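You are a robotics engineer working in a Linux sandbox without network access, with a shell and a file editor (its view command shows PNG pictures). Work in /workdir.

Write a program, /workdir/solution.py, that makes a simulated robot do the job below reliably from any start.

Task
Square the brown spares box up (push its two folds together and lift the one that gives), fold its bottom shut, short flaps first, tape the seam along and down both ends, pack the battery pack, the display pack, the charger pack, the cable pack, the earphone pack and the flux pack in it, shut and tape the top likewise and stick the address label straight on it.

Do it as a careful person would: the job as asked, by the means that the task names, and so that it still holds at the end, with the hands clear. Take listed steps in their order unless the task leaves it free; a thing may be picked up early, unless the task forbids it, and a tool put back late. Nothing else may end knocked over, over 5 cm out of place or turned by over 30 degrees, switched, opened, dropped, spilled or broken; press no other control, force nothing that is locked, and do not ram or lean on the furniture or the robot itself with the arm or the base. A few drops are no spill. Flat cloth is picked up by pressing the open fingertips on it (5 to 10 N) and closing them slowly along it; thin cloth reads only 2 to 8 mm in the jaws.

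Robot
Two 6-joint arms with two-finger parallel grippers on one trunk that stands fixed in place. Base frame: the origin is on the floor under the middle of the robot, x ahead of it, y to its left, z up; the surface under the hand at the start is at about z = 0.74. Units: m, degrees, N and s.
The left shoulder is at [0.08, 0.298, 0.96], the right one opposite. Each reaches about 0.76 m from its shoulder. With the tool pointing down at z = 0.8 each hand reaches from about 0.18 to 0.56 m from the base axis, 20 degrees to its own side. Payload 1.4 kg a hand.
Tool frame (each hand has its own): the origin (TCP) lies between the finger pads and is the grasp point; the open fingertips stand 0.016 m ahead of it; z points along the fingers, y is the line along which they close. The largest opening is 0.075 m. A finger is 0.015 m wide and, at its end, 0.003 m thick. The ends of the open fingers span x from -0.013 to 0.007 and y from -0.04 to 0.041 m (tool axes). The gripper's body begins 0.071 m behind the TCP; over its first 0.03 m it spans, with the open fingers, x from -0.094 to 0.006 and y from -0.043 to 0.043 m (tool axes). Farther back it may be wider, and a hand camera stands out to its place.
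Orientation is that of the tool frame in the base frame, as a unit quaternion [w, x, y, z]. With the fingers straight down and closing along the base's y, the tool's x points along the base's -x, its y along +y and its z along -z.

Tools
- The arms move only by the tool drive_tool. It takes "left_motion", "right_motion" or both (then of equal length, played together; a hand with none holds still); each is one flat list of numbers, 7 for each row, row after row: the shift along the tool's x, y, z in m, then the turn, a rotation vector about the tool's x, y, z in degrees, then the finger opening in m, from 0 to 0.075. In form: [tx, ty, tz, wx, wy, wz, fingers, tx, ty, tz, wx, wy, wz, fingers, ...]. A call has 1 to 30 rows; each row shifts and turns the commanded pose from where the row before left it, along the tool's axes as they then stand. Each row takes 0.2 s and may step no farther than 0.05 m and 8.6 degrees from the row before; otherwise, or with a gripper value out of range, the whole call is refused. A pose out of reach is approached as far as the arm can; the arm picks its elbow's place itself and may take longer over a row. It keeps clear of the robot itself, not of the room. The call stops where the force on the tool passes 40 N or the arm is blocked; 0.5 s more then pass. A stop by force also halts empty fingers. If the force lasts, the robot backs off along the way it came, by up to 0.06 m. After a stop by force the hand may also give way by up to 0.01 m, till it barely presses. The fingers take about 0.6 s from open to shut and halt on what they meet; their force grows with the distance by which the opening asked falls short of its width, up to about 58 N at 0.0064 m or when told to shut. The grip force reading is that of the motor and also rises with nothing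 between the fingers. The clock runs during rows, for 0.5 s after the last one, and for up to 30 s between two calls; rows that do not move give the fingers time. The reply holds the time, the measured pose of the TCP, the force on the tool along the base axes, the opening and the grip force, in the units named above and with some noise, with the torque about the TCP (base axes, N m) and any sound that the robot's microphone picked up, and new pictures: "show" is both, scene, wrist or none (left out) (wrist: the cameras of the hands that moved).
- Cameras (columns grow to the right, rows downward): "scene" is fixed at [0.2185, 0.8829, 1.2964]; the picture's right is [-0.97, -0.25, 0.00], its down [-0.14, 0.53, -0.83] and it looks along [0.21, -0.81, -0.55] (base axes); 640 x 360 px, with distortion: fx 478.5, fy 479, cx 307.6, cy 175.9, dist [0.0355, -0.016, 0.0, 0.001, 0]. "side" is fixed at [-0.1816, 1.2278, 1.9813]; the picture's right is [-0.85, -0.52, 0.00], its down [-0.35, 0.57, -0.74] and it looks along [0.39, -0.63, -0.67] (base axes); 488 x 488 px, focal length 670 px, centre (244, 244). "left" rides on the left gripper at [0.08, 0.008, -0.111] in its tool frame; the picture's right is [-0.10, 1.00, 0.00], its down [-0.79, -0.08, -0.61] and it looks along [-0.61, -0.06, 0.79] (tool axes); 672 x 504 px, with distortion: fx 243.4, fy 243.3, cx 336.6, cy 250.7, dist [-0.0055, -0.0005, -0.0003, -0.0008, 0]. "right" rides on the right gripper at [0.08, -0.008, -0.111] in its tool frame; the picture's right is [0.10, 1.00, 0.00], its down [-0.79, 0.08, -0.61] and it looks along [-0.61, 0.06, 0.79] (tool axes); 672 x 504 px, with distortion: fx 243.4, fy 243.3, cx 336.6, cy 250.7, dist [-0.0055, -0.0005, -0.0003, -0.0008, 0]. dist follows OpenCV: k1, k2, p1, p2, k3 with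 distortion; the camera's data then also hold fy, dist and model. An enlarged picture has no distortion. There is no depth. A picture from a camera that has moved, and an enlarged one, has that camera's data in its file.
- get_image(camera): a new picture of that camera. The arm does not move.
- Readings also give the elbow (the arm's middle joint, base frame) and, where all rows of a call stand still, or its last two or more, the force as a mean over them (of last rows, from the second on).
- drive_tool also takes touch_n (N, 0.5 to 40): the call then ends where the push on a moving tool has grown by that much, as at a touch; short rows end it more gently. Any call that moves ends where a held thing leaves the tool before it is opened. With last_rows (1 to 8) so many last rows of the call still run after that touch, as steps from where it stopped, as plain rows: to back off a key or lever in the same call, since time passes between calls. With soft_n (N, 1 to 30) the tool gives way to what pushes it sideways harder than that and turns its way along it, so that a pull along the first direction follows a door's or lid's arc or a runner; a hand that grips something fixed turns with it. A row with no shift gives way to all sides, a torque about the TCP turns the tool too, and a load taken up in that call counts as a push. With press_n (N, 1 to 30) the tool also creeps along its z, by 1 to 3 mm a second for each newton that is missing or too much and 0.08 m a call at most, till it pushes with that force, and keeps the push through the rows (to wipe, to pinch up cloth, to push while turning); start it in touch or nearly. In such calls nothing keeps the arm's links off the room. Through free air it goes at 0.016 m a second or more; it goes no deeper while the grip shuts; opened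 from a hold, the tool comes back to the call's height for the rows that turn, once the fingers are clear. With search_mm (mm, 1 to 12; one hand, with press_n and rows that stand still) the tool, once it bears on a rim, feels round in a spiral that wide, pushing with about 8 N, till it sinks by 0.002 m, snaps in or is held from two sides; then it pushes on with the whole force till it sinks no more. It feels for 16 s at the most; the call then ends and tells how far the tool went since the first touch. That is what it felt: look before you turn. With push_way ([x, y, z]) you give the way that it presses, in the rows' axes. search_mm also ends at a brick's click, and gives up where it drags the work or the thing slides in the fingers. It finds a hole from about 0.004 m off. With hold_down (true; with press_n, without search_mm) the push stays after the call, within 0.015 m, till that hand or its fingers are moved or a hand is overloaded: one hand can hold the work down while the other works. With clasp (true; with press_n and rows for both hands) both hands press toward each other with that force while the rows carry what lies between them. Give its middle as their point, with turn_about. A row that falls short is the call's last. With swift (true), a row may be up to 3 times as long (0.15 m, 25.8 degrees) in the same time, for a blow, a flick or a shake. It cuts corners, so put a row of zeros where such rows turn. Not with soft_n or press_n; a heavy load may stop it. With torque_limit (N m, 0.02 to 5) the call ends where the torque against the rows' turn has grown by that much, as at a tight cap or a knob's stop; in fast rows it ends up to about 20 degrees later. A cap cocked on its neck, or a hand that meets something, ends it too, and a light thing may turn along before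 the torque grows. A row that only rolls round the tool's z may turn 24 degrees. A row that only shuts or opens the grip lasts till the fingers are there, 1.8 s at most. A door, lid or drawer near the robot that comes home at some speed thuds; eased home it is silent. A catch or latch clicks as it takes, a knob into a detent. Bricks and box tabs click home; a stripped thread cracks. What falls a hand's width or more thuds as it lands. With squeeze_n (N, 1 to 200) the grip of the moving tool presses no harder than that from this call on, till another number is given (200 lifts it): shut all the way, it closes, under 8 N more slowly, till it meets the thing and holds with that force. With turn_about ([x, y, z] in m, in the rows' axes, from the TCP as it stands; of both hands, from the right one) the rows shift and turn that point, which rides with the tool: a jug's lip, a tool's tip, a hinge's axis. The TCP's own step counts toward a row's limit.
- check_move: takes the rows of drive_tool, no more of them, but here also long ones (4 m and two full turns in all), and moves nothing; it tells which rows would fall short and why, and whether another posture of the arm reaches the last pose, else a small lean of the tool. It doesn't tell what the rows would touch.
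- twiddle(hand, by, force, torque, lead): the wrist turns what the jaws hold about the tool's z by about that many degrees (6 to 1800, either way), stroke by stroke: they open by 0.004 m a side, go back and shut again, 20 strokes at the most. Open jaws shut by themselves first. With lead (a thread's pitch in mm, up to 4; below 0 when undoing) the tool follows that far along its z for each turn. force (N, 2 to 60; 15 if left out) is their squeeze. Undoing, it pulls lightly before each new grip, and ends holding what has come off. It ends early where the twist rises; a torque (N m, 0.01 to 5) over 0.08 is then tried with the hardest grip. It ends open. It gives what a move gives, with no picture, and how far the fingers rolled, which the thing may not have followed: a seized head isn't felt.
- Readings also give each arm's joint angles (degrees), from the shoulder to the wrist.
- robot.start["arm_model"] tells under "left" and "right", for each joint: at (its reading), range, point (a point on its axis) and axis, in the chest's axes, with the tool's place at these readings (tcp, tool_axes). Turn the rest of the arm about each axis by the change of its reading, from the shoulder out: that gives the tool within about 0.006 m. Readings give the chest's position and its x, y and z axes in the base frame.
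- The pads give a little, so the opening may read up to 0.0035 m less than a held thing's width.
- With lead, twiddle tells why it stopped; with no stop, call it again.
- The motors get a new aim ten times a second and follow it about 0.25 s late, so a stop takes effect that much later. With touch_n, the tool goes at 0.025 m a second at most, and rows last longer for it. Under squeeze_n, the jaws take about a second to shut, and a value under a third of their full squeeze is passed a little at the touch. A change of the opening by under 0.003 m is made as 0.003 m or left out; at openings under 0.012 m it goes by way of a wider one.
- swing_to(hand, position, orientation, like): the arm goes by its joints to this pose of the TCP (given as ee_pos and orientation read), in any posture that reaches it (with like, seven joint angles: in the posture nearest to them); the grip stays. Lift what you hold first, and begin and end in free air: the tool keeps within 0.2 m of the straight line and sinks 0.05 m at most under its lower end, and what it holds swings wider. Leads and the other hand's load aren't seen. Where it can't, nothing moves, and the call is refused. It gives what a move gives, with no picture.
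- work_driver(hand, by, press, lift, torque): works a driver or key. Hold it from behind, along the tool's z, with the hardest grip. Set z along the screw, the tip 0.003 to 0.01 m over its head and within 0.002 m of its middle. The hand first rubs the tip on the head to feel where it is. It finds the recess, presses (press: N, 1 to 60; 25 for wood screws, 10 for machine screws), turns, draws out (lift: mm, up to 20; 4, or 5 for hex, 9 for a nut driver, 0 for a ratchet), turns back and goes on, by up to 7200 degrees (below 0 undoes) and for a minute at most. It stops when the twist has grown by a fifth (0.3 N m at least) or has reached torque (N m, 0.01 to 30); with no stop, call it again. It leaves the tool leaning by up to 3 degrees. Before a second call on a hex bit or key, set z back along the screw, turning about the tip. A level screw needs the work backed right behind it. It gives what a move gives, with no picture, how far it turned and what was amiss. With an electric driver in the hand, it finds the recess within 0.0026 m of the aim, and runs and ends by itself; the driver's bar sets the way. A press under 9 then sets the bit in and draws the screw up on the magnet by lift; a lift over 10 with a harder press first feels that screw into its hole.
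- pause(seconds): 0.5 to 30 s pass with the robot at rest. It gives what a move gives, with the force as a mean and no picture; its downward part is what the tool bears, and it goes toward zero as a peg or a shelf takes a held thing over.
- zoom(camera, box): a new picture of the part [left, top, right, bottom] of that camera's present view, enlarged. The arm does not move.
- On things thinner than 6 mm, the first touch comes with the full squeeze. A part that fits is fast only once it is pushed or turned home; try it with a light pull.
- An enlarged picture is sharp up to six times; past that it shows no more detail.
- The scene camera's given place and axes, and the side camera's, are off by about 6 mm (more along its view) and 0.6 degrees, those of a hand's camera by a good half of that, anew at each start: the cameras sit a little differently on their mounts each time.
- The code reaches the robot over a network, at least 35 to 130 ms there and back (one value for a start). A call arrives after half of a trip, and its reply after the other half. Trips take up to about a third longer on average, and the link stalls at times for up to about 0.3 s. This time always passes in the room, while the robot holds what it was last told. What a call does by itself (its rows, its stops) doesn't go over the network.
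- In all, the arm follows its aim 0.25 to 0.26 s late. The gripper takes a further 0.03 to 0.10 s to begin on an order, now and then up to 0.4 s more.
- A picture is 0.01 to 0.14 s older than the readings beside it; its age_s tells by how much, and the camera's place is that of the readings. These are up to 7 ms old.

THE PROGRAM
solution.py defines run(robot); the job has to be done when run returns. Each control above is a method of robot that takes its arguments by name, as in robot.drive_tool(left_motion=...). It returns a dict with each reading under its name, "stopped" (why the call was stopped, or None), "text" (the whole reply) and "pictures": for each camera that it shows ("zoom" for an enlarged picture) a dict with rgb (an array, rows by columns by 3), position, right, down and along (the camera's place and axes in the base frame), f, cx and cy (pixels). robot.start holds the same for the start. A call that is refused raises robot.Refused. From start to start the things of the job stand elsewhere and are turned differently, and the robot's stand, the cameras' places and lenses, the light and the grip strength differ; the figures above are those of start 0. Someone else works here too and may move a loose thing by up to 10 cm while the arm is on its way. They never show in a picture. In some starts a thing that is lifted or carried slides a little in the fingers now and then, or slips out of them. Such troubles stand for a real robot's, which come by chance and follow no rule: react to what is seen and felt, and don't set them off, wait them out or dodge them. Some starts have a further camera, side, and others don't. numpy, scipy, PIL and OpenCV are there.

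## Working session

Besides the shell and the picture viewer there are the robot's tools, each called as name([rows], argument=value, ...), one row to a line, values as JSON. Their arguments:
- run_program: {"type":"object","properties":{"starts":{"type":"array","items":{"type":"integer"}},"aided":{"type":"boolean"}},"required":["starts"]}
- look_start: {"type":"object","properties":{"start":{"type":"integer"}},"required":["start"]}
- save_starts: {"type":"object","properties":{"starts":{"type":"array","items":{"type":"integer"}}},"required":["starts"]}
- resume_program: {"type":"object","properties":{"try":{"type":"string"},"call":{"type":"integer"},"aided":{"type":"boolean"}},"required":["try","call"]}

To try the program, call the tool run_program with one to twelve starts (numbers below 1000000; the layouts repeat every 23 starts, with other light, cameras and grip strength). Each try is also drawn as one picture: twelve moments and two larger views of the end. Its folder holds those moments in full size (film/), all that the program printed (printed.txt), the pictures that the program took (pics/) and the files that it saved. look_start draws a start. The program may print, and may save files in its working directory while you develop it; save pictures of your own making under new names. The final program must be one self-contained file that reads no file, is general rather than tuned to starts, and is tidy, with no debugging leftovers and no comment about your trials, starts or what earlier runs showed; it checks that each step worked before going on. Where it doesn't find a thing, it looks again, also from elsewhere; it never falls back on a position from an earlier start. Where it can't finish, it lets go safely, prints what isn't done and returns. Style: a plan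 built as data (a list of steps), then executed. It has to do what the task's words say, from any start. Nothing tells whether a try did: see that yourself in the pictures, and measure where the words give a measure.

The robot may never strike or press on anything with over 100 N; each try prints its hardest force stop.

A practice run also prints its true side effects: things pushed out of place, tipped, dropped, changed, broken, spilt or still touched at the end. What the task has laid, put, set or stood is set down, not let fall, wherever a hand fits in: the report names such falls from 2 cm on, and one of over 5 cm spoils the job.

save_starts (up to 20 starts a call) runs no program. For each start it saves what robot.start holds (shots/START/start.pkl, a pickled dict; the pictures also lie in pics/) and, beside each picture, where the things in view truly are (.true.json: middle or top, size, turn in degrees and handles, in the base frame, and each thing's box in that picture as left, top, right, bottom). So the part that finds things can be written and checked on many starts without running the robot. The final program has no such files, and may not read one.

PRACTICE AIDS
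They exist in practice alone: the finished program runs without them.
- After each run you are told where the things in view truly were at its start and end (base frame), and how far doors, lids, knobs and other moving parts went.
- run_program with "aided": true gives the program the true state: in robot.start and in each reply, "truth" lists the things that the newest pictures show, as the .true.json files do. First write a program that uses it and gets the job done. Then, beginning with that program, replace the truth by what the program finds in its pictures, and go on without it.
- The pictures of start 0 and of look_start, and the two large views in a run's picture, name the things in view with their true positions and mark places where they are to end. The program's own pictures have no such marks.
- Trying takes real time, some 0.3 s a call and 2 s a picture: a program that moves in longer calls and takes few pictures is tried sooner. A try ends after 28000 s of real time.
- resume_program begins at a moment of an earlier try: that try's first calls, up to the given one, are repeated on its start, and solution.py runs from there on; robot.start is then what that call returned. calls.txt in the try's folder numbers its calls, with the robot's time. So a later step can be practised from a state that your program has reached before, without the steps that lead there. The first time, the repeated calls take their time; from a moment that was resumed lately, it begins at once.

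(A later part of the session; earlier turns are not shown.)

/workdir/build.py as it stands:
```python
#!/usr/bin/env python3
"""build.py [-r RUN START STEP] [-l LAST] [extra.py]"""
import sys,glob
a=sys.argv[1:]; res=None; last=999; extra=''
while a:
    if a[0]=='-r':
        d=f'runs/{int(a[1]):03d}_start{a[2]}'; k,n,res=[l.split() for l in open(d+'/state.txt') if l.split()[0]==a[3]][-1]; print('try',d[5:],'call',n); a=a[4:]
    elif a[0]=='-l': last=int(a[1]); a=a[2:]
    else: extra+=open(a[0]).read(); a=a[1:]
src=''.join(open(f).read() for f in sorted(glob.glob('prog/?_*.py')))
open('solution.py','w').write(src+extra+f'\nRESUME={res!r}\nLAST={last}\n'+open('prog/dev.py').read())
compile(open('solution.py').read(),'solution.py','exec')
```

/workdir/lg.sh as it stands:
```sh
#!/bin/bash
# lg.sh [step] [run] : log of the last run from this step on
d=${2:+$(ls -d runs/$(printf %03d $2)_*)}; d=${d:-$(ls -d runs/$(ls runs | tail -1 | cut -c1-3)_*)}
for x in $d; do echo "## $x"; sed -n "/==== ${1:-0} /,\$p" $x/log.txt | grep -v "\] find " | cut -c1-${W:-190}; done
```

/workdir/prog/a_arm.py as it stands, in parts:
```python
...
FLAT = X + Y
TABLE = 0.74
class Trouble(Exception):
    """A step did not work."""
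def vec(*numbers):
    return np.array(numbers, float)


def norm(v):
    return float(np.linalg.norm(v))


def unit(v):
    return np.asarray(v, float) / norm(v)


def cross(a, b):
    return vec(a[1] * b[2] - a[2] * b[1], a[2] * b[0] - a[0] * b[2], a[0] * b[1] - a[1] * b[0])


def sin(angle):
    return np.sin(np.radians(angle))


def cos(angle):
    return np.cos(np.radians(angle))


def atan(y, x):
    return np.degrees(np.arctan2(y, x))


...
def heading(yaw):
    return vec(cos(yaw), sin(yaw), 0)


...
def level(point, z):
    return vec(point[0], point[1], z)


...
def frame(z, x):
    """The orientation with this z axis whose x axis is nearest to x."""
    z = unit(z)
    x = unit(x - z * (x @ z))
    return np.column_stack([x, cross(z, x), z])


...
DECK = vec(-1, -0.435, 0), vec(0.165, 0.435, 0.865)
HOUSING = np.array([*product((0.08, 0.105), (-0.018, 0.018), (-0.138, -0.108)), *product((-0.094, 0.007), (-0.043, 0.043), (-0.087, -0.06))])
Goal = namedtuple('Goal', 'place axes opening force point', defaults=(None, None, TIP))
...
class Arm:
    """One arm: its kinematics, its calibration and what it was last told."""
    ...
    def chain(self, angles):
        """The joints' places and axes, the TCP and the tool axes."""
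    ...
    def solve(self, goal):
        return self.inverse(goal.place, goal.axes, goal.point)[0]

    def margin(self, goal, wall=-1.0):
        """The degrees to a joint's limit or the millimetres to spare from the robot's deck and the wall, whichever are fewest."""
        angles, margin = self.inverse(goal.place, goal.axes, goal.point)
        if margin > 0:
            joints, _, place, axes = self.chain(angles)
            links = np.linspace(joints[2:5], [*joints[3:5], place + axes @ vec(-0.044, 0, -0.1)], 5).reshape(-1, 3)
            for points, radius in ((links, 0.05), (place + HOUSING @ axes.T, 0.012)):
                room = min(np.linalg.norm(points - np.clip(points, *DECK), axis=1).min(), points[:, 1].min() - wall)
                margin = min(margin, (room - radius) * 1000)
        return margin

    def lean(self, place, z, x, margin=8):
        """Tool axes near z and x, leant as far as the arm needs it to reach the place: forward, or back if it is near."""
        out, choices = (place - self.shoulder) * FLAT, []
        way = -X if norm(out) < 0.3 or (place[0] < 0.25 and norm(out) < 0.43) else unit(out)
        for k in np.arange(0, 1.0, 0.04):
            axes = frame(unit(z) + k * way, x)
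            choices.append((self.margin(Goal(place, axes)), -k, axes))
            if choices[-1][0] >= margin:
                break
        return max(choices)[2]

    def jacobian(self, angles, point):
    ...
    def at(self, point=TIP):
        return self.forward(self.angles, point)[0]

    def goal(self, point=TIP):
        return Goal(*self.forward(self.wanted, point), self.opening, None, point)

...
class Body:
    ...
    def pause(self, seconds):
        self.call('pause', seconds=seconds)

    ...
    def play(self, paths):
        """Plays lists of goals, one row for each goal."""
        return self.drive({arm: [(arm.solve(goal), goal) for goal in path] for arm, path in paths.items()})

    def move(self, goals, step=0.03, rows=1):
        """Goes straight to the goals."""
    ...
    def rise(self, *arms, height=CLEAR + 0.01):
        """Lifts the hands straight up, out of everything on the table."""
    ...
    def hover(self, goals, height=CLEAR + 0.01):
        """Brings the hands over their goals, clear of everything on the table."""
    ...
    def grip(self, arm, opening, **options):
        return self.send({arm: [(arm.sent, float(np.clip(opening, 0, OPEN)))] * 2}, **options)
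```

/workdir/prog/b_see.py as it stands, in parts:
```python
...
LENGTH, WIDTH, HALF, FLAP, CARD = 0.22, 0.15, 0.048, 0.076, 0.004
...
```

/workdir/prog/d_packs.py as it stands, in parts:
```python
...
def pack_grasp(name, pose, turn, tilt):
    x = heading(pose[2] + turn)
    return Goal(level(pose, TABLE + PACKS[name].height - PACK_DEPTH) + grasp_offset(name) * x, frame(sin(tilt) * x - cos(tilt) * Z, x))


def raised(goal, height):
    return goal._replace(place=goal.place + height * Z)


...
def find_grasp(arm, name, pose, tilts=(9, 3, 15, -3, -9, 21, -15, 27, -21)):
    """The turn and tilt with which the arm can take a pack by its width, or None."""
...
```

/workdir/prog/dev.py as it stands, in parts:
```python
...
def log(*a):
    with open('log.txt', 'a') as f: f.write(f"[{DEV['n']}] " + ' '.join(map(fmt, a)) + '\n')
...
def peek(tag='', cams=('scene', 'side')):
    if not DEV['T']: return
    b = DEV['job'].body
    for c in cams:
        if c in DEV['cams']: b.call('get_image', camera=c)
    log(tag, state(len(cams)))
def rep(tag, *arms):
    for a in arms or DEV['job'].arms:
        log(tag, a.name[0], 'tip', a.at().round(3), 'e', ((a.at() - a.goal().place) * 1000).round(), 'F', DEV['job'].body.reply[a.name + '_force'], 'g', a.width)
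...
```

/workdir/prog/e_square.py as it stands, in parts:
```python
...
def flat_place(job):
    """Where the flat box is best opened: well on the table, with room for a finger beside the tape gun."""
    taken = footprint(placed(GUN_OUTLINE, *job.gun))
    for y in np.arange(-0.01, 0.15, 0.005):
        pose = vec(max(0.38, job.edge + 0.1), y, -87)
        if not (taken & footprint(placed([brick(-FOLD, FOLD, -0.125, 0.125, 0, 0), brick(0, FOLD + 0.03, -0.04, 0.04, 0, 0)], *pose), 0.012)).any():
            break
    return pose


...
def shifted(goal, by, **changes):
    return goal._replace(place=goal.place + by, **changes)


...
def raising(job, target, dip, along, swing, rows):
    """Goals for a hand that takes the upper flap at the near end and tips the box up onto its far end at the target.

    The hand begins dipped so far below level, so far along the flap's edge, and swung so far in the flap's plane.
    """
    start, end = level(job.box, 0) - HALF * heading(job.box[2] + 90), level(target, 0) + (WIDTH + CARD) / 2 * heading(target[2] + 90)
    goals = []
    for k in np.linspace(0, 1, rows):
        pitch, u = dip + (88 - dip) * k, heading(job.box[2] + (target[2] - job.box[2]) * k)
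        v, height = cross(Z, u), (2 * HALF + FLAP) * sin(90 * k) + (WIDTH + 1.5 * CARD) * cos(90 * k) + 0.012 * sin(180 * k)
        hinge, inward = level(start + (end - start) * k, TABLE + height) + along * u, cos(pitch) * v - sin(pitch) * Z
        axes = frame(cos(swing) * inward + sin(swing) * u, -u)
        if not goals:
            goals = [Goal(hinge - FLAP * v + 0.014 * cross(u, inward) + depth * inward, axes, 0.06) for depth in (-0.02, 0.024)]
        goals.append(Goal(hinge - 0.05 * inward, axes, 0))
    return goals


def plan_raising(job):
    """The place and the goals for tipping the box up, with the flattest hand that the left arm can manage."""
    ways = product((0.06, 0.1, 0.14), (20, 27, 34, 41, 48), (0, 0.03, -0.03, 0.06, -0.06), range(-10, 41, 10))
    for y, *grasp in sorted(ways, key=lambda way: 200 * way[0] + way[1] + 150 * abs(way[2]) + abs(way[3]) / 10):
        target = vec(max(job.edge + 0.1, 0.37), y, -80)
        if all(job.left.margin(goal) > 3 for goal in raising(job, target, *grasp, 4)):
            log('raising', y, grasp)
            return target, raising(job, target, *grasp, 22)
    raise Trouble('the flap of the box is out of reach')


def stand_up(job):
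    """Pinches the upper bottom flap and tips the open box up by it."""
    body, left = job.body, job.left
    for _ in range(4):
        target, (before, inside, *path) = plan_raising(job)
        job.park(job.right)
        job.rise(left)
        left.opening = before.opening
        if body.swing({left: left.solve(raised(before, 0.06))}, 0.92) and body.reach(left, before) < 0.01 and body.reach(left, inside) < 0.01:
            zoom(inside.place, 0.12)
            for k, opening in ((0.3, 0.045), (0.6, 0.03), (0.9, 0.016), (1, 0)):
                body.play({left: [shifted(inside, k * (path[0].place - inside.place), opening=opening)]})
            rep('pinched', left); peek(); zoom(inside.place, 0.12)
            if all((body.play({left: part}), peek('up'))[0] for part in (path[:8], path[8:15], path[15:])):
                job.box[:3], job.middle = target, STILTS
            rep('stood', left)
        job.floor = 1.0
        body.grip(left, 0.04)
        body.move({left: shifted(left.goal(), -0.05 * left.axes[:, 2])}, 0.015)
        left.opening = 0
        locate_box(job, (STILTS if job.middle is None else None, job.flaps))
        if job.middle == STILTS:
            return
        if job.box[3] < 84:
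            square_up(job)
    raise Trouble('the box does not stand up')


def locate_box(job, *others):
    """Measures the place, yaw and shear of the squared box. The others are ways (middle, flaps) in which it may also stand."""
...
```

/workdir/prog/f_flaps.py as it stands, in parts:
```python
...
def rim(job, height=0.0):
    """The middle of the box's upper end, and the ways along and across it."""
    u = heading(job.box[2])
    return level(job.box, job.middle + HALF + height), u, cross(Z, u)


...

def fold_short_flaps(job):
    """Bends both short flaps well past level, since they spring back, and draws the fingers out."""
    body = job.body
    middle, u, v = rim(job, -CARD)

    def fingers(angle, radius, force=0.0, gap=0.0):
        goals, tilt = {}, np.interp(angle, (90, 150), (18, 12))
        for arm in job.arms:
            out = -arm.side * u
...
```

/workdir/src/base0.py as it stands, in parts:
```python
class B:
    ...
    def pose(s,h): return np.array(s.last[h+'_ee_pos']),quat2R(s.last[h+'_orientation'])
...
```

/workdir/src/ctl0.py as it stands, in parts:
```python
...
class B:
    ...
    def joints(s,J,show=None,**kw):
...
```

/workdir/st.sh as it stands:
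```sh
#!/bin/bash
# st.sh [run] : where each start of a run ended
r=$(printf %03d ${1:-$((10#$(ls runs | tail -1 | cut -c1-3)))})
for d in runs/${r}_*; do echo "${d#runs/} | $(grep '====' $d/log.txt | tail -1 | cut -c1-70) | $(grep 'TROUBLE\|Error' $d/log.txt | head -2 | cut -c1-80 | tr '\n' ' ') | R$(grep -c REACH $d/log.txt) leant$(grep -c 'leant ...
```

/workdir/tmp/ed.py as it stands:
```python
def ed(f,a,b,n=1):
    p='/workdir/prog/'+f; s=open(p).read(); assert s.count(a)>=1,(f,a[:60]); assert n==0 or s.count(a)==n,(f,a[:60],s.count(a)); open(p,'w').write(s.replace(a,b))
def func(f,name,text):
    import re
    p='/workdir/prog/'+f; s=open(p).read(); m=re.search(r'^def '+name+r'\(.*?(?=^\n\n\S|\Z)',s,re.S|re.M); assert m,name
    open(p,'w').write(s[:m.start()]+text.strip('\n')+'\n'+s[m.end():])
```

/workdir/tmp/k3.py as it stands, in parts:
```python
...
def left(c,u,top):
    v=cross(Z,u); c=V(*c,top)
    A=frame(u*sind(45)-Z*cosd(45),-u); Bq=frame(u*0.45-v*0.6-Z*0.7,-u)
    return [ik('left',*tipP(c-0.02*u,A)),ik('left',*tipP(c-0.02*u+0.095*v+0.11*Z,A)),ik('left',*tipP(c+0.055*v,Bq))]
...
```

View /workdir/tmp/m.png

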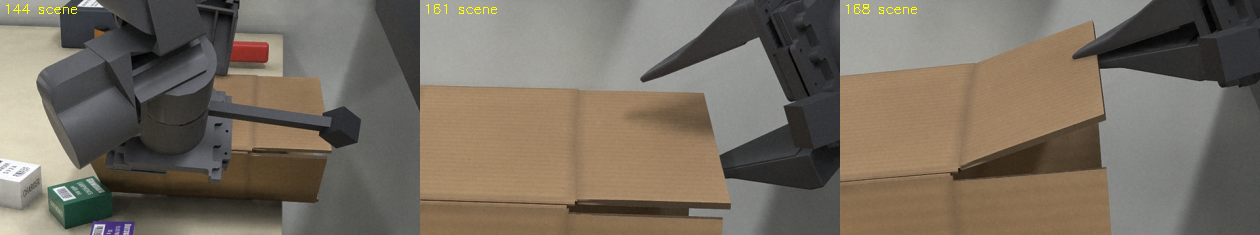

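```bash
cd /workdir && python3 - <<'E'
exec(open('tmp/ed.py').read())
ed('a_arm.py','''            for points, radius in ((links, 0.05), (place + HOUSING @ axes.T, 0.012)):
                room = min(np.linalg.norm(points - np.clip(points, *DECK), axis=1).min(), points[:, 1].min() - wall)
                margin = min(margin, (room - radius) * 1000)
''','''            housing = place + HOUSING @ axes.T
            gaps = [np.linalg.norm(housing - joints[1], axis=1) - 0.07]
            for points, radius in ((links, 0.05), (housing, 0.012)):
                deck, pole = (np.linalg.norm(points - nearest, axis=1) for nearest in (np.clip(points, *DECK), points * Z))
                gaps += [deck - radius, pole - radius - 0.09, points[:, 1] - wall - radius]
            margin = min(margin, 1000 * np.concatenate(gaps).min())
''')
ed('a_arm.py',"to spare from the robot's deck and the wall","to spare from the robot's trunk and the wall")
ed('e_square.py',"vec(max(0.38, job.edge + 0.1), y, -87)","vec(max(0.405, job.edge + 0.1), y, -87)")
ed('e_square.py','''        pitch, u = dip + (88 - dip) * k, heading(job.box[2] + (target[2] - job.box[2]) * k)
        v, height = cross(Z, u), (2 * HALF + FLAP) * sin(90 * k) + (WIDTH + 1.5 * CARD) * cos(90 * k) + 0.012 * sin(180 * k)
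        hinge, inward = level(start + (end - start) * k, TABLE + height) + along * u, cos(pitch) * v - sin(pitch) * Z
        axes = frame(cos(swing) * inward + sin(swing) * u, -u)
        if not goals:
            goals = [Goal(hinge - FLAP * v + 0.014 * cross(u, inward) + depth * inward, axes, 0.06) for depth in (-0.02, 0.024)]
        goals.append(Goal(hinge - 0.05 * inward, axes, 0))
''','''        pitch, pose = dip + (88 - dip) * k, job.box[:3] + (target - job.box[:3]) * min(k / 0.7, 1)
        u, v = heading(pose[2]), heading(pose[2] + 90)
        height = (2 * HALF + FLAP) * sin(90 * k) + (WIDTH + 1.5 * CARD) * cos(90 * k) + np.interp(k, (0, 0.15, 0.7, 1), (0, 0.025, 0.02, 0.006))
        hinge, inward = level(pose, TABLE + height) + along * u + (k * (HALF + WIDTH / 2) - HALF) * v, cos(pitch) * v - sin(pitch) * Z
        axes = frame(cos(swing) * inward + sin(swing) * u, -u)
        if not goals:
            goals = [Goal(hinge - FLAP * v + 0.016 * cross(u, inward) + depth * inward, axes, 0.06) for depth in (-0.018, 0.032)]
        goals.append(Goal(hinge - 0.05 * inward + 0.008 * (1 - k) * v, axes, 0))
''')
ed('e_square.py','''    start, end = level(job.box, 0) - HALF * heading(job.box[2] + 90), level(target, 0) + (WIDTH + CARD) / 2 * heading(target[2] + 90)
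''','')
ed('e_square.py',"(20, 27, 34, 41, 48)","(27, 34, 41, 48)")
ed('e_square.py','''        body.grip(left, 0.04)
        body.move({left: shifted(left.goal(), -0.05 * left.axes[:, 2])}, 0.015)
''','''        body.grip(left, 0.05)
        body.move({left: shifted(left.goal(), -0.035 * left.axes[:, 2])}, 0.015)
        job.rise(left)
''')
func('f_flaps.py','fold_short_flaps','''
def bend_short_flaps(job):
    """Bends both short flaps well past level, since they spring back, and draws the fingers out. Tells how far they went."""
    body = job.body
    middle, u, v = rim(job, -CARD)

    def fingers(angle, radius, force=0.0, gap=0.0):
        goals, tilt = {}, np.interp(angle, (90, 150), (18, 12))
        for arm in job.arms:
            out = -arm.side * u
            place = middle + (LENGTH / 2 + gap - radius * sin(angle)) * out + radius * cos(angle) * Z - 0.009 * v
            goals[arm] = Goal(place, arm.lean(place, 0.25 * v - cos(tilt) * Z - sin(tilt) * out, sin(10) * out - cos(10) * v, 4), 0,
                              -force * (cos(angle) * out + sin(angle) * Z))
        return goals

    def sweep(stages):
        stages = [fingers(*stage) for stage in stages]
        body.play({arm: [stage[arm] for stage in stages] for arm in job.arms})

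    def bent():
        return min(atan(LENGTH / 2 + (arm.at() - middle) @ u * arm.side, arm.at()[2] - middle[2]) for arm in job.arms)

    job.hover(fingers(0, 0.1, gap=0.03))
    body.move(fingers(0, 0.055, gap=0.02), 0.02)
    peek('before')
    for angles in np.split(np.linspace(7.5, 142.5, 18), 3):
        sweep((angle, np.interp(angle, (0, 60, 150), (0.055, 0.052, 0.044)), np.interp(angle, (0, 30), (2, 7))) for angle in angles)
        rep(bent()); peek()
    for force in (8.5, 10, 12):
        if bent() < 144:
            sweep([(142.5, 0.045, force)] * 2)
            log('more', bent())
    body.pause(10 if bent() > 125 else 1)
    rep(bent()); peek()
    reached = bent()
    sweep([(145, 0.048, 3), (137, 0.053, 1), (130, 0.058)])
    sweep([(120, 0.064), (110, 0.068), (100, 0.068), (85, 0.068), (60, 0.06), (30, 0.06)])
    body.move(fingers(0, 0.1, gap=0.03))
    return reached


def fold_short_flaps(job):
    for _ in range(3):
        reached = bend_short_flaps(job)
        job.flaps[[1, 3]] = 90
        locate_box(job)
        if reached > 132:
            return
    raise Trouble('a short flap does not stay down')
''')
E
./build.py -l 6
```

```text
(no output)
```

run_program(starts=[9,4,2,20], aided=true)

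```text
start 9: the program ran to its end; ended at 319 s after 212 calls; force stops 0; side effects: none; picture: runs/084_start9/film.png
truly, at the start (base frame, m): brown spares box middle [0.521, 0.133, 0.742], turned -98.0 degrees; battery pack middle [0.43, 0.491, 0.751], turned -145.0 degrees; brown spares box inside top [0.479, 0.139, 0.818], turned -98.0 degrees; display pack middle [0.71, 0.351, 0.752], turned -107.0 degrees; charger pack middle [0.708, 0.2, 0.758], turned -112.0 degrees; cable pack middle [0.598, 0.474, 0.754], turned 77.0 degrees; earphone pack middle [0.55, 0.312, 0.755], turned 124.0 degrees; flux pack middle [0.502, 0.407, 0.756], turned 96.0 degrees; address label middle [0.657, -0.348, 0.815], turned -91.0 degrees; brown spares box back bottom flap middle [0.414, -0.003, 0.751], turned to 0.0 degrees (shut 90.0, open 0.0); brown spares box right bottom flap middle [0.412, -0.038, 0.744], turned to -0.0 degrees (shut 90.0, open 0.0); brown spares box back wall middle [0.499, -0.015, 0.751], turned to 178.0 degrees (shut 90.0, open 0.0); brown spares box front bottom flap middle [0.436, 0.146, 0.742], turned to 0.0 degrees (shut 90.0, open 0.0); brown spares box left bottom flap middle [0.445, 0.18, 0.748], turned to 0.0 degrees (shut 90.0, open 0.0); red tape gun middle [0.514, -0.197, 0.769], turned 1.0 degrees; brown spares box back top flap middle [0.584, -0.028, 0.751], turned to 0.0 degrees (shut 90.0, open 0.0)
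truly, at the end (base frame, m): brown spares box middle [0.358, 0.063, 0.864], turned -81.0 degrees; battery pack middle [0.43, 0.491, 0.751], turned -145.0 degrees; brown spares box inside top [0.433, 0.075, 0.906], turned -81.0 degrees; display pack middle [0.71, 0.351, 0.752], turned -107.0 degrees; charger pack middle [0.648, 0.29, 0.758], turned -104.0 degrees; cable pack middle [0.598, 0.474, 0.754], turned 77.0 degrees; earphone pack middle [0.557, 0.319, 0.755], turned 123.0 degrees; flux pack middle [0.502, 0.407, 0.756], turned 96.0 degrees; address label middle [0.657, -0.348, 0.815], turned -91.0 degrees; brown spares box left bottom flap middle [0.421, 0.144, 0.906], turned to 93.3 degrees (shut 90.0, open 0.0); brown spares box left wall middle [0.416, 0.182, 0.864], turned to 87.6 degrees (shut 90.0, open 0.0); brown spares box right wall middle [0.452, -0.038, 0.864], turned to 87.6 degrees (shut 90.0, open 0.0); brown spares box right bottom flap middle [0.447, -0.001, 0.906], turned to 92.7 degrees (shut 90.0, open 0.0); brown spares box front bottom flap middle [0.357, 0.062, 0.95], turned to -1.4 degrees (shut 90.0, open 0.0); brown spares box back bottom flap middle [0.513, 0.082, 0.95], turned to -3.4 degrees (shut 90.0, open 0.0); brown spares box right top flap middle [0.452, -0.039, 0.782], turned to -0.0 degrees (shut 90.0, open 0.0)
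truly, parts that move: brown spares box back bottom flap turns from 90 (shut) to 0 (open) degrees: 0 at the start, -16.6 to 0.4 on the way, -3.4 at the end; brown spares box right bottom flap turns from 90 (shut) to 0 (open) degrees: -0 at the start, -0 to 153 on the way, 92.7 at the end; brown spares box back wall turns from 90 (shut) to 0 (open) degrees: 178 at the start, 45 to 178 on the way, 92.4 at the end; brown spares box front bottom flap turns from 90 (shut) to 0 (open) degrees: 0 at the start, -1.5 to 1 on the way, -1.4 at the end; brown spares box left bottom flap turns from 90 (shut) to 0 (open) degrees: 0 at the start, 0 to 153.8 on the way, 93.3 at the end; brown spares box back top flap turns from 90 (shut) to 0 (open) degrees: 0 at the start, 0 to 0 on the way, 0 at the end; brown spares box right wall turns from 90 (shut) to 0 (open) degrees: 2 at the start, 2 to 135 on the way, 87.6 at the end; brown spares box left wall turns from 90 (shut) to 0 (open) degrees: 2 at the start, 2 to 135 on the way, 87.6 at the end

start 4: the program ran to its end; ended at 358 s after 233 calls; force stops 0; side effects: none; picture: runs/084_start4/film.png
truly, at the start (base frame, m): brown spares box middle [0.382, 0.133, 0.742], turned -104.0 degrees; battery pack middle [0.545, 0.422, 0.751], turned -47.0 degrees; brown spares box inside top [0.341, 0.143, 0.818], turned -104.0 degrees; display pack middle [0.347, 0.518, 0.752], turned -171.0 degrees; charger pack middle [0.456, 0.303, 0.758], turned 53.0 degrees; cable pack middle [0.412, 0.406, 0.754], turned -86.0 degrees; earphone pack middle [0.24, 0.371, 0.755], turned 69.0 degrees; flux pack middle [0.331, 0.329, 0.756], turned -90.0 degrees; address label middle [0.613, -0.255, 0.815], turned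 -118.0 degrees; brown spares box back bottom flap middle [0.262, 0.007, 0.751], turned to 0.0 degrees (shut 90.0, open 0.0); brown spares box back wall middle [0.346, -0.013, 0.751], turned to 178.0 degrees (shut 90.0, open 0.0); brown spares box front bottom flap middle [0.298, 0.153, 0.742], turned to 0.0 degrees (shut 90.0, open 0.0); brown spares box left bottom flap middle [0.31, 0.186, 0.748], turned to 0.0 degrees (shut 90.0, open 0.0); brown spares box back top flap middle [0.43, -0.034, 0.751], turned to 0.0 degrees (shut 90.0, open 0.0); brown spares box left wall middle [0.39, 0.167, 0.748], turned to 2.0 degrees (shut 90.0, open 0.0); brown spares box front top flap middle [0.466, 0.112, 0.742], turned to 0.0 degrees (shut 90.0, open 0.0)
truly, at the end (base frame, m): brown spares box middle [0.292, 0.061, 0.864], turned -80.0 degrees; battery pack middle [0.545, 0.422, 0.751], turned -47.0 degrees; brown spares box inside top [0.368, 0.075, 0.906], turned -80.0 degrees; display pack middle [0.347, 0.518, 0.752], turned -171.0 degrees; charger pack middle [0.314, 0.42, 0.758], turned 175.0 degrees; cable pack middle [0.412, 0.406, 0.754], turned -86.0 degrees; earphone pack middle [0.24, 0.371, 0.755], turned 69.0 degrees; flux pack middle [0.254, 0.484, 0.756], turned 13.0 degrees; address label middle [0.613, -0.255, 0.815], turned -118.0 degrees; brown spares box back bottom flap middle [0.447, 0.083, 0.95], turned to -3.3 degrees (shut 90.0, open 0.0); brown spares box left bottom flap middle [0.354, 0.144, 0.906], turned to 93.9 degrees (shut 90.0, open 0.0); brown spares box right bottom flap middle [0.383, -0.001, 0.906], turned to 92.9 degrees (shut 90.0, open 0.0); brown spares box front bottom flap middle [0.293, 0.061, 0.95], turned to 0.4 degrees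 (shut 90.0, open 0.0); brown spares box right wall middle [0.388, -0.038, 0.864], turned to 87.5 degrees (shut 90.0, open 0.0); brown spares box left wall middle [0.349, 0.182, 0.864], turned to 87.5 degrees (shut 90.0, open 0.0); brown spares box back wall middle [0.445, 0.082, 0.864], turned to 92.5 degrees (shut 90.0, open 0.0)
truly, parts that move: brown spares box back bottom flap turns from 90 (shut) to 0 (open) degrees: 0 at the start, -18.4 to 1 on the way, -3.3 at the end; brown spares box back wall turns from 90 (shut) to 0 (open) degrees: 178 at the start, 45 to 178 on the way, 92.5 at the end; brown spares box front bottom flap turns from 90 (shut) to 0 (open) degrees: 0 at the start, 0 to 0.4 on the way, 0.4 at the end; brown spares box left bottom flap turns from 90 (shut) to 0 (open) degrees: 0 at the start, 0 to 154.9 on the way, 93.9 at the end; brown spares box back top flap turns from 90 (shut) to 0 (open) degrees: 0 at the start, 0 to 0 on the way, 0 at the end; brown spares box left wall turns from 90 (shut) to 0 (open) degrees: 2 at the start, 2 to 135 on the way, 87.5 at the end; brown spares box front top flap turns from 90 (shut) to 0 (open) degrees: 0 at the start, 0 to 0.1 on the way, 0.1 at the end; brown spares box left top flap turns from 90 (shut) to 0 (open) degrees: 0 at the start, 0 to 0.1 on the way, 0.1 at the end

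start 2: the program ran to its end; ended at 371 s after 244 calls; force stops 0; side effects: none; picture: runs/084_start2/film.png
truly, at the start (base frame, m): brown spares box middle [0.46, 0.017, 0.742], turned -59.0 degrees; battery pack middle [0.386, 0.258, 0.751], turned 99.0 degrees; brown spares box inside top [0.424, -0.005, 0.818], turned -59.0 degrees; display pack middle [0.509, 0.286, 0.752], turned 37.0 degrees; charger pack middle [0.491, 0.414, 0.758], turned 90.0 degrees; cable pack middle [0.645, 0.102, 0.754], turned 43.0 degrees; earphone pack middle [0.701, 0.378, 0.755], turned -84.0 degrees; flux pack middle [0.621, 0.218, 0.756], turned -29.0 degrees; address label middle [0.71, -0.43, 0.815], turned -81.0 degrees; brown spares box left bottom flap middle [0.371, 0.005, 0.748], turned to 0.0 degrees (shut 90.0, open 0.0); brown spares box front bottom flap middle [0.386, -0.027, 0.742], turned to 0.0 degrees (shut 90.0, open 0.0); brown spares box left wall middle [0.442, 0.047, 0.748], turned to 2.0 degrees (shut 90.0, open 0.0); brown spares box back bottom flap middle [0.462, -0.156, 0.751], turned to 0.0 degrees (shut 90.0, open 0.0); brown spares box back wall middle [0.537, -0.112, 0.751], turned to 178.0 degrees (shut 90.0, open 0.0); brown spares box left top flap middle [0.513, 0.089, 0.748], turned to 0.0 degrees (shut 90.0, open 0.0); brown spares box front top flap middle [0.534, 0.061, 0.742], turned to 0.0 degrees (shut 90.0, open 0.0)
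truly, at the end (base frame, m): brown spares box middle [0.317, 0.062, 0.864], turned -79.0 degrees; battery pack middle [0.352, 0.502, 0.751], turned -177.0 degrees; brown spares box inside top [0.392, 0.076, 0.906], turned -79.0 degrees; display pack middle [0.509, 0.286, 0.752], turned 37.0 degrees; charger pack middle [0.491, 0.414, 0.758], turned 90.0 degrees; cable pack middle [0.392, 0.31, 0.754], turned 63.0 degrees; earphone pack middle [0.701, 0.378, 0.755], turned -84.0 degrees; flux pack middle [0.62, 0.291, 0.756], turned -22.0 degrees; address label middle [0.71, -0.43, 0.815], turned -81.0 degrees; brown spares box front bottom flap middle [0.316, 0.062, 0.95], turned to -1.5 degrees (shut 90.0, open 0.0); brown spares box left bottom flap middle [0.378, 0.145, 0.906], turned to 93.9 degrees (shut 90.0, open 0.0); brown spares box back bottom flap middle [0.472, 0.085, 0.95], turned to -4.5 degrees (shut 90.0, open 0.0); brown spares box left wall middle [0.372, 0.183, 0.864], turned to 87.4 degrees (shut 90.0, open 0.0); brown spares box right wall middle [0.414, -0.037, 0.864], turned to 87.4 degrees (shut 90.0, open 0.0); brown spares box right bottom flap middle [0.408, 0.001, 0.906], turned to 93.5 degrees (shut 90.0, open 0.0); red tape gun middle [0.486, -0.348, 0.769], turned 0.0 degrees
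truly, parts that move: brown spares box left bottom flap turns from 90 (shut) to 0 (open) degrees: 0 at the start, 0 to 154.7 on the way, 93.9 at the end; brown spares box front bottom flap turns from 90 (shut) to 0 (open) degrees: 0 at the start, -1.5 to 0.8 on the way, -1.5 at the end; brown spares box left wall turns from 90 (shut) to 0 (open) degrees: 2 at the start, 2 to 135 on the way, 87.4 at the end; brown spares box back bottom flap turns from 90 (shut) to 0 (open) degrees: 0 at the start, -18.8 to 0.3 on the way, -4.5 at the end; brown spares box back wall turns from 90 (shut) to 0 (open) degrees: 178 at the start, 45 to 178 on the way, 92.6 at the end; brown spares box left top flap turns from 90 (shut) to 0 (open) degrees: 0 at the start, 0 to 0.1 on the way, 0.1 at the end; brown spares box front top flap turns from 90 (shut) to 0 (open) degrees: 0 at the start, 0 to 0.2 on the way, 0.2 at the end; brown spares box back top flap turns from 90 (shut) to 0 (open) degrees: 0 at the start, 0 to 0 on the way, 0 at the end

start 20: the program ran to its end; ended at 335 s after 214 calls; force stops 1, the hardest at 50 N; side effects: none; picture: runs/084_start20/film.png
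truly, at the start (base frame, m): battery pack middle [0.302, 0.26, 0.751], turned -49.0 degrees; brown spares box inside top [0.263, 0.035, 0.818], turned -11.0 degrees; display pack middle [0.232, 0.398, 0.752], turned 173.0 degrees; charger pack middle [0.42, 0.289, 0.758], turned -93.0 degrees; cable pack middle [0.604, 0.397, 0.754], turned -44.0 degrees; earphone pack middle [0.308, 0.47, 0.755], turned -89.0 degrees; flux pack middle [0.375, 0.364, 0.756], turned 156.0 degrees; address label middle [0.313, -0.404, 0.815], turned -88.0 degrees; brown spares box left bottom flap middle [0.221, 0.002, 0.748], turned to 0.0 degrees (shut 90.0, open 0.0); brown spares box front bottom flap middle [0.255, -0.009, 0.742], turned to 0.0 degrees (shut 90.0, open 0.0); brown spares box left wall middle [0.237, 0.083, 0.748], turned to 2.0 degrees (shut 90.0, open 0.0); brown spares box back bottom flap middle [0.402, -0.037, 0.751], turned to 0.0 degrees (shut 90.0, open 0.0); brown spares box back wall middle [0.418, 0.048, 0.751], turned to 178.0 degrees (shut 90.0, open 0.0); brown spares box left top flap middle [0.252, 0.164, 0.748], turned to 0.0 degrees (shut 90.0, open 0.0); brown spares box front top flap middle [0.287, 0.161, 0.742], turned to 0.0 degrees (shut 90.0, open 0.0); brown spares box back top flap middle [0.435, 0.133, 0.751], turned to 0.0 degrees (shut 90.0, open 0.0)
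truly, at the end (base frame, m): brown spares box middle [0.421, 0.126, 0.742], turned -95.0 degrees; battery pack middle [0.218, 0.528, 0.751], turned 22.0 degrees; brown spares box inside top [0.379, 0.13, 0.818], turned -95.0 degrees; display pack middle [0.232, 0.398, 0.752], turned 173.0 degrees; charger pack middle [0.296, 0.549, 0.758], turned 14.0 degrees; cable pack middle [0.604, 0.397, 0.754], turned -44.0 degrees; earphone pack middle [0.308, 0.47, 0.755], turned -89.0 degrees; flux pack middle [0.375, 0.364, 0.756], turned 156.0 degrees; brown spares box back wall middle [0.407, -0.024, 0.751], turned to 178.0 degrees (shut 90.0, open 0.0); brown spares box left wall middle [0.424, 0.161, 0.748], turned to 2.0 degrees (shut 90.0, open 0.0); brown spares box back bottom flap middle [0.321, -0.016, 0.751], turned to 0.4 degrees (shut 90.0, open 0.0); brown spares box right bottom flap middle [0.322, -0.051, 0.744], turned to -0.0 degrees (shut 90.0, open 0.0); brown spares box left top flap middle [0.506, 0.153, 0.748], turned to 0.3 degrees (shut 90.0, open 0.0); brown spares box front top flap middle [0.507, 0.118, 0.742], turned to 0.0 degrees (shut 90.0, open 0.0); brown spares box left bottom flap middle [0.342, 0.168, 0.748], turned to 0.0 degrees (shut 90.0, open 0.0); brown spares box back top flap middle [0.493, -0.032, 0.751], turned to -0.9 degrees (shut 90.0, open 0.0)
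truly, parts that move: brown spares box left bottom flap turns from 90 (shut) to 0 (open) degrees: 0 at the start, 0 to 0 on the way, 0 at the end; brown spares box front bottom flap turns from 90 (shut) to 0 (open) degrees: 0 at the start, 0 to 0.1 on the way, 0.1 at the end; brown spares box left wall turns from 90 (shut) to 0 (open) degrees: 2 at the start, 2 to 2 on the way, 2 at the end; brown spares box back bottom flap turns from 90 (shut) to 0 (open) degrees: 0 at the start, 0 to 0.5 on the way, 0.4 at the end; brown spares box back wall turns from 90 (shut) to 0 (open) degrees: 178 at the start, 178 to 178 on the way, 178 at the end; brown spares box left top flap turns from 90 (shut) to 0 (open) degrees: 0 at the start, 0 to 0.6 on the way, 0.3 at the end; brown spares box front top flap turns from 90 (shut) to 0 (open) degrees: 0 at the start, 0 to 0.1 on the way, 0 at the end; brown spares box back top flap turns from 90 (shut) to 0 (open) degrees: 0 at the start, -0.9 to 0.9 on the way, -0.9 at the end
TROUBLE the flat box does not slide
```

```bash
cd /workdir; ./st.sh; W=150 ./lg.sh 4 | grep "##\|raising\|stood\|pinched\|done\|REACH\|more\|up T"; grep -c lying runs/084_*/log.txt
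```

```text
084_start2 | [219] ==== 5 fold the short bottom flaps  clock 335.9 |  | R0 leant0 stop0 thud0
084_start20 | [96] ==== 3 square the box up  clock 175.1 | [212] TROUBLE the flat box does not slide  | R17 leant3 stop2 thud0
084_start4 | [208] ==== 5 fold the short bottom flaps  clock 322.8 |  | R0 leant0 stop0 thud0
084_start9 | [187] ==== 5 fold the short bottom flaps  clock 282.8 |  | R1 leant0 stop0 thud0
## runs/084_start2
[185] raising 0.06 (27 0 30)
[198] pinched l tip [0.328 0.062 0.928] e [3 -4 10] F (0.6 -3.5 0.1) g 0.0027
[204] up T: c= front=[0.318, 0.07, 0.827] yaw=-84.0 tilt=43 th=[89.4] KB=-6
[207] up T: c= front=[0.299, 0.06, 0.863] yaw=-80.0 tilt=63 th=[89.4] KB=-6
[210] up T: c=[0.39 0.07268 0.864] front=[0.313, 0.066, 0.864] yaw=-80.0 tilt=86 th=[84.8] 
[210] stood l tip [0.474 0.072 0.979] e [14 -1 11] F (-3.6 1.7 -1.5) g 0.0027
[219] done T: c=[0.394 0.07368 0.864] front=[0.317, 0.067, 0.864] yaw=-80.0 tilt=90 th=[84.8] KB=-4 cpu 1.05
[244] done T: c=[0.3932 0.07335 0.864] front=[0.317, 0.062, 0.864] yaw=-79.0 tilt=90 th=[87.4] KB=-4 LB=94 RB=94 cpu 0.8481
## runs/084_start20
## runs/084_start4
[176] raising 0.06 (27 0.03 20)
[187] pinched l tip [0.315 0.12 0.925] e [3 1 7] F (0.8 -1.6 -1.5) g 0.0027
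[193] up T: c= front=[0.302, 0.117, 0.831] yaw=-82.0 tilt=42 th=[85.4] KB=-6
[196] up T: c= front=[0.28, 0.067, 0.867] yaw=-81.0 tilt=63 th=[85.4] KB=-6
[199] up T: c=[0.3704 0.07172 0.864] front=[0.294, 0.062, 0.864] yaw=-81.0 tilt=86 th=[88.2] 
[199] stood l tip [0.46 0.048 0.975] e [13 4 7] F (-4.9 2.8 -1.6) g 0.0027
[208] done T: c=[0.3704 0.07272 0.864] front=[0.294, 0.063, 0.864] yaw=-81.0 tilt=90 th=[88.2] KB=-3 cpu 1.114
[233] done T: c=[0.3684 0.07115 0.864] front=[0.292, 0.061, 0.864] yaw=-80.0 tilt=90 th=[87.5] KB=-3 LB=94 RB=93 cpu 0.8665
## runs/084_start9
[152] raising 0.06 (27 0.03 30)
[165] pinched l tip [0.347 0.098 0.93] e [4 -4 11] F (-2.9 1.5 1.7) g 0.0029
[171] up T: c= front=[0.345, 0.105, 0.826] yaw=-84.0 tilt=43 th=[87.0] KB=-5
[174] up T: c= front=[0.345, 0.063, 0.866] yaw=-81.0 tilt=63 th=[87.0] KB=-5
[177] up T: c=[0.4328 0.06927 0.864] front=[0.356, 0.062, 0.864] yaw=-81.0 tilt=87 th=[86.3] 
[177] stood l tip [0.521 0.044 0.977] e [7 1 9] F (-7.6 3.4 -2.6) g 0.0025
[178] REACH left stand_up move 2 3 -5 [24 49 28 84 66 -53]
[187] done T: c=[0.4348 0.07039 0.864] front=[0.358, 0.063, 0.864] yaw=-81.0 tilt=90 th=[86.4] KB=-3 cpu 1.044
[212] done T: c=[0.4345 0.07194 0.864] front=[0.358, 0.063, 0.864] yaw=-81.0 tilt=90 th=[87.6] KB=-3 LB=93 RB=93 cpu 0.8835
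runs/084_start2/log.txt:5
runs/084_start20/log.txt:14
runs/084_start4/log.txt:4
runs/084_start9/log.txt:5
```

```bash
cd /workdir && sed -n '/==== 3/,$p' runs/084_start20/log.txt | grep -v "\] find" | cut -c1-175 | head -70; grep survey runs/084_start20/log.txt | cut -c1-90
```

```text
[96] ==== 3 square the box up  clock 175.1
[100] lying [0.3462 0.0599 -11.44 2.457] 0.7769 195 T: c= front=[0.271, 0.076, 0.742] yaw=-11.0 tilt=0 th=[2.0] 
[101] REACH left slide_flat move 2 4 -12 [15 28 175 -80 73 42]
[102] REACH left slide move 1 3 -14 [15 44 171 -91 74 42]
[103] REACH left slide_flat slide 2 17 -9 [19 19 145 -9 78 25]
[109] lying [0.392 0.05941 -56.99 1.187] 0.08421 16 T: c= front=[0.271, 0.076, 0.742] yaw=-11.0 tilt=0 th=[2.0] 
[115] lying [0.3458 0.06127 -11.57 2.475] 0.6796 386 T: c= front=None yaw=None tilt=None th=[2.0] 
[116] REACH left slide_flat move 2 4 -12 [15 27 175 -80 73 42]
[117] REACH left slide move 1 3 -14 [15 44 172 -91 73 42]
[118] REACH left slide_flat slide 0 17 -2 [15 46 171 -93 73 42]
[124] lying [0.3819 0.06327 -55.32 -0.4561] 0.0582 11 T: c= front=None yaw=None tilt=None th=[2.0] 
[130] lying [0.3425 0.06111 -11.09 2.186] 0.668 332 T: c= front=None yaw=None tilt=None th=[2.0] 
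[133] REACH left slide_flat slide 3 17 -3 [18 20 143 -7 77 24]
[139] lying [0.3894 0.05561 -55.59 -1.137] 0.07914 11 T: c= front=None yaw=None tilt=None th=[2.0] 
[145] lying [0.3436 0.0566 -9.957 1.564] 0.6086 269 T: c= front=None yaw=None tilt=None th=[2.0] 
[146] REACH left slide_flat move 2 4 -12 [16 27 175 -80 74 43]
[147] REACH left slide move 0 3 -12 [16 41 172 -90 74 43]
[148] REACH left slide_flat slide 0 17 -2 [16 47 171 -94 74 43]
[150] TEXT (the right forearm leant on something, up to 36 N hardest press of base, trunk or arm so far: 32 N stopped in row 7 (right hand): the arm was blocked (forearm on so
[151] TEXT (the right forearm leant on something, up to 10 N)
[153] TEXT (the right forearm leant on something, up to 5 N)
[156] lying [0.3838 0.06325 -54.06 3.251] 0.06226 16 T: c= front=[0.272, 0.072, 0.742] yaw=-10.0 tilt=0 th=[2.0] 
[163] lying [0.347 0.05689 -10.64 1.902] 0.8752 547 T: c= front=[0.272, 0.072, 0.742] yaw=-10.0 tilt=0 th=[] 
[164] REACH left slide_flat move 2 4 -12 [16 28 174 -80 74 43]
[165] REACH left slide move 1 3 -13 [16 43 171 -91 74 42]
[166] REACH left slide_flat slide 2 17 -8 [19 19 144 -9 78 26]
[172] lying [0.3841 0.0603 -54.9 0.9417] 0.05825 12 T: c= front=[0.272, 0.072, 0.742] yaw=-10.0 tilt=0 th=[2.0] 
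[179] lying [0.3471 0.05743 -10.96 2.475] 0.8738 360 T: c= front=None yaw=None tilt=None th=[2.0] 
[180] REACH left slide_flat move 2 4 -12 [16 28 174 -80 74 43]
[181] REACH left slide move 1 3 -13 [16 43 171 -91 74 42]
[182] REACH left slide_flat slide 2 17 -8 [19 19 144 -9 78 26]
[183] REACH right slide move 8 9 -51 [66 -12 120 45 100 67]
[188] lying [0.3946 0.03768 -57.58 -0.388] 0.08374 17 T: c= front=None yaw=None tilt=None th=[2.0] 
[189] TEXT (stopped in row 3 (left hand): the force on the tool passed its limit at 50 N (the readings are from after the stop); the commanded pose is now the measured one)
[197] lying [0.3435 0.1258 -15.15 0.8903] 0.6233 369 T: c= front=[0.27, 0.144, 0.742] yaw=-15.0 tilt=0 th=[2.0] 
[206] lying [0.3852 0.07865 -55.16 1.384] 0.7241 189 T: c= front=[0.342, 0.141, 0.742] yaw=-55.0 tilt=0 th=[2.0] 
[212] TROUBLE the flat box does not slide
[214]  T: c= front=[0.421, 0.126, 0.742] yaw=-95.0 tilt=0 th=[2.0] 
[51] survey 0.14 -0.488 [0.3925 -0.2309 -6.715] [0.3125 -0.4076 -88.53] {'battery': array(
```

```bash
cd /workdir && python3 - <<'E'
exec(open('tmp/ed.py').read())
ed('a_arm.py','''        """Tool axes near z and x, leant as far as the arm needs it to reach the place: forward, or back if it is near."""
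        out, choices = (place - self.shoulder) * FLAT, []
        way = -X if norm(out) < 0.3 or (place[0] < 0.25 and norm(out) < 0.43) else unit(out)
        for k in np.arange(0, 1.0, 0.04):
            axes = frame(unit(z) + k * way, x)
            choices.append((self.margin(Goal(place, axes)), -k, axes))
            if choices[-1][0] >= margin:
                break
        return max(choices)[2]
''','''        """Tool axes near z and x, leant as little as lets the arm reach the place: outward, or back if it is near."""
        out, choices = (place - self.shoulder) * FLAT, []
        for k, way in product(np.arange(0, 1.0, 0.04), (unit(out), -X)[:1 + (norm(out) < 0.45)]):
            axes = frame(unit(z) + k * way, x)
            choices.append((self.margin(Goal(place, axes)) - k, axes))
            if choices[-1][0] + k >= margin:
                return axes
        return max(choices, key=lambda choice: choice[0])[1]
''')
s=open('prog/a_arm.py').read(); a=s.index("        if margin > 0:\n"); b=s.index("    def lean")
s=s[:a]+'''        joints, _, place, axes = self.chain(angles)
        links = np.linspace(joints[2:5], [*joints[3:5], place + axes @ vec(-0.044, 0, -0.1)], 5).reshape(-1, 3)
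        housing = place + HOUSING @ axes.T
        gaps = [np.linalg.norm(housing - joints[1], axis=1) - 0.07]
        for points, radius in ((links, 0.05), (housing, 0.012)):
            deck, pole = np.maximum(DECK[0] - points, points - DECK[1]).max(1), np.hypot(*points.T[:2]) - 0.09
            gaps += [deck - radius, pole - radius, points[:, 1] - wall - radius]
        return min(margin, 1000 * np.concatenate(gaps).min())

'''+s[b:]
open('prog/a_arm.py','w').write(s)
ed('e_square.py',"(0, 0.025, 0.02, 0.006)","(0, 0.025, 0.02, 0.011)")
E
cat > tmp/t.py <<'E'
exec(open('/workdir/tmp/off.py').read().split("SURVEYS")[0])
L,R=Arm('left',1),Arm('right',-1)
t=time.time()
pose=vec(0.3462,0.0599,-11.44); change=vec(0.04,0,-44)
for k in np.linspace(0,1,5):
    for arm in (L,R):
        out = heading(90 * arm.side + (k - 0.5) * change[2]); place = level(pose + k * change, TABLE + 0.009) + 0.095 * out
        g=Goal(place, arm.lean(place, 0.25 * X - Z - 0.4 * out, -X), 0); print(arm.name,place.round(2),g.axes[:,2].round(2),round(arm.margin(g)),end=' | ')
    print()
print(time.time()-t)
t=time.time(); [L.margin(g) for _ in range(100)]; print((time.time()-t)*10,'ms')
print(find_grasp(L,'battery',vec(0.2074,0.3864,101.7)),[find_grasp(L,'battery',vec(0.2074,0.3864,a)) for a in range(0,180,30)],[find_grasp(L,'battery',vec(0.22,0.3,a)) for a in range(0,180,30)])
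g=pack_grasp('battery',vec(0.2074,0.3864,101.7),*find_grasp(L,'battery',vec(0.2074,0.3864,101.7)))
for h in (0,0.03,0.06,0.1,0.15,0.21):
    p=g.place+h*Z; a=L.lean(p,g.axes[:,2],g.axes[:,0]); print(h,round(L.margin(raised(g,h))),a[:,2].round(2),round(L.margin(Goal(p,a))),L.solve(Goal(p,a)).round())
E
python3 tmp/t.py
```

```text
left [0.31 0.15 0.75] [ 0.12 -0.35 -0.93] 11 | right [ 0.38 -0.03  0.75] [ 0.09  0.35 -0.93] 68 | 
left [0.34 0.15 0.75] [ 0.29 -0.35 -0.89] 16 | right [ 0.37 -0.03  0.75] [ 0.16  0.36 -0.92] 64 | 
left [0.37 0.15 0.75] [ 0.23 -0.36 -0.9 ] 46 | right [ 0.37 -0.04  0.75] [ 0.23  0.36 -0.9 ] 52 | 
left [0.39 0.15 0.75] [ 0.16 -0.36 -0.92] 58 | right [ 0.36 -0.03  0.75] [ 0.29  0.35 -0.89] 36 | 
left [0.42 0.15 0.75] [ 0.09 -0.35 -0.93] 62 | right [ 0.35 -0.03  0.75] [ 0.35  0.33 -0.88] 21 | 
0.013711690902709961
0.17235517501831055 ms
(90, 21) [None, None, (90, 15), (90, 15), (90, 15), None] [None, (90, 15), (90, 21), (90, 21), (90, 21), (90, 15)]
0 20 [-0.35 -0.07 -0.93] 20 [-24.  29. 132.  39.  94. -11.]
0.03 12 [-0.35 -0.07 -0.93] 12 [-24.  23. 131.  46.  94. -11.]
0.06 9 [-0.35 -0.07 -0.93] 9 [-24.  18. 130.  53.  94. -11.]
0.1 21 [-0.35 -0.07 -0.93] 21 [-24.  12. 126.  63.  94. -11.]
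0.15 13 [-0.35 -0.07 -0.93] 13 [-24.   6. 120.  75.  94. -11.]
0.21 0 [-0.12  0.08 -0.99] 8 [-21. -12. 117.  80.  97. -11.]
```

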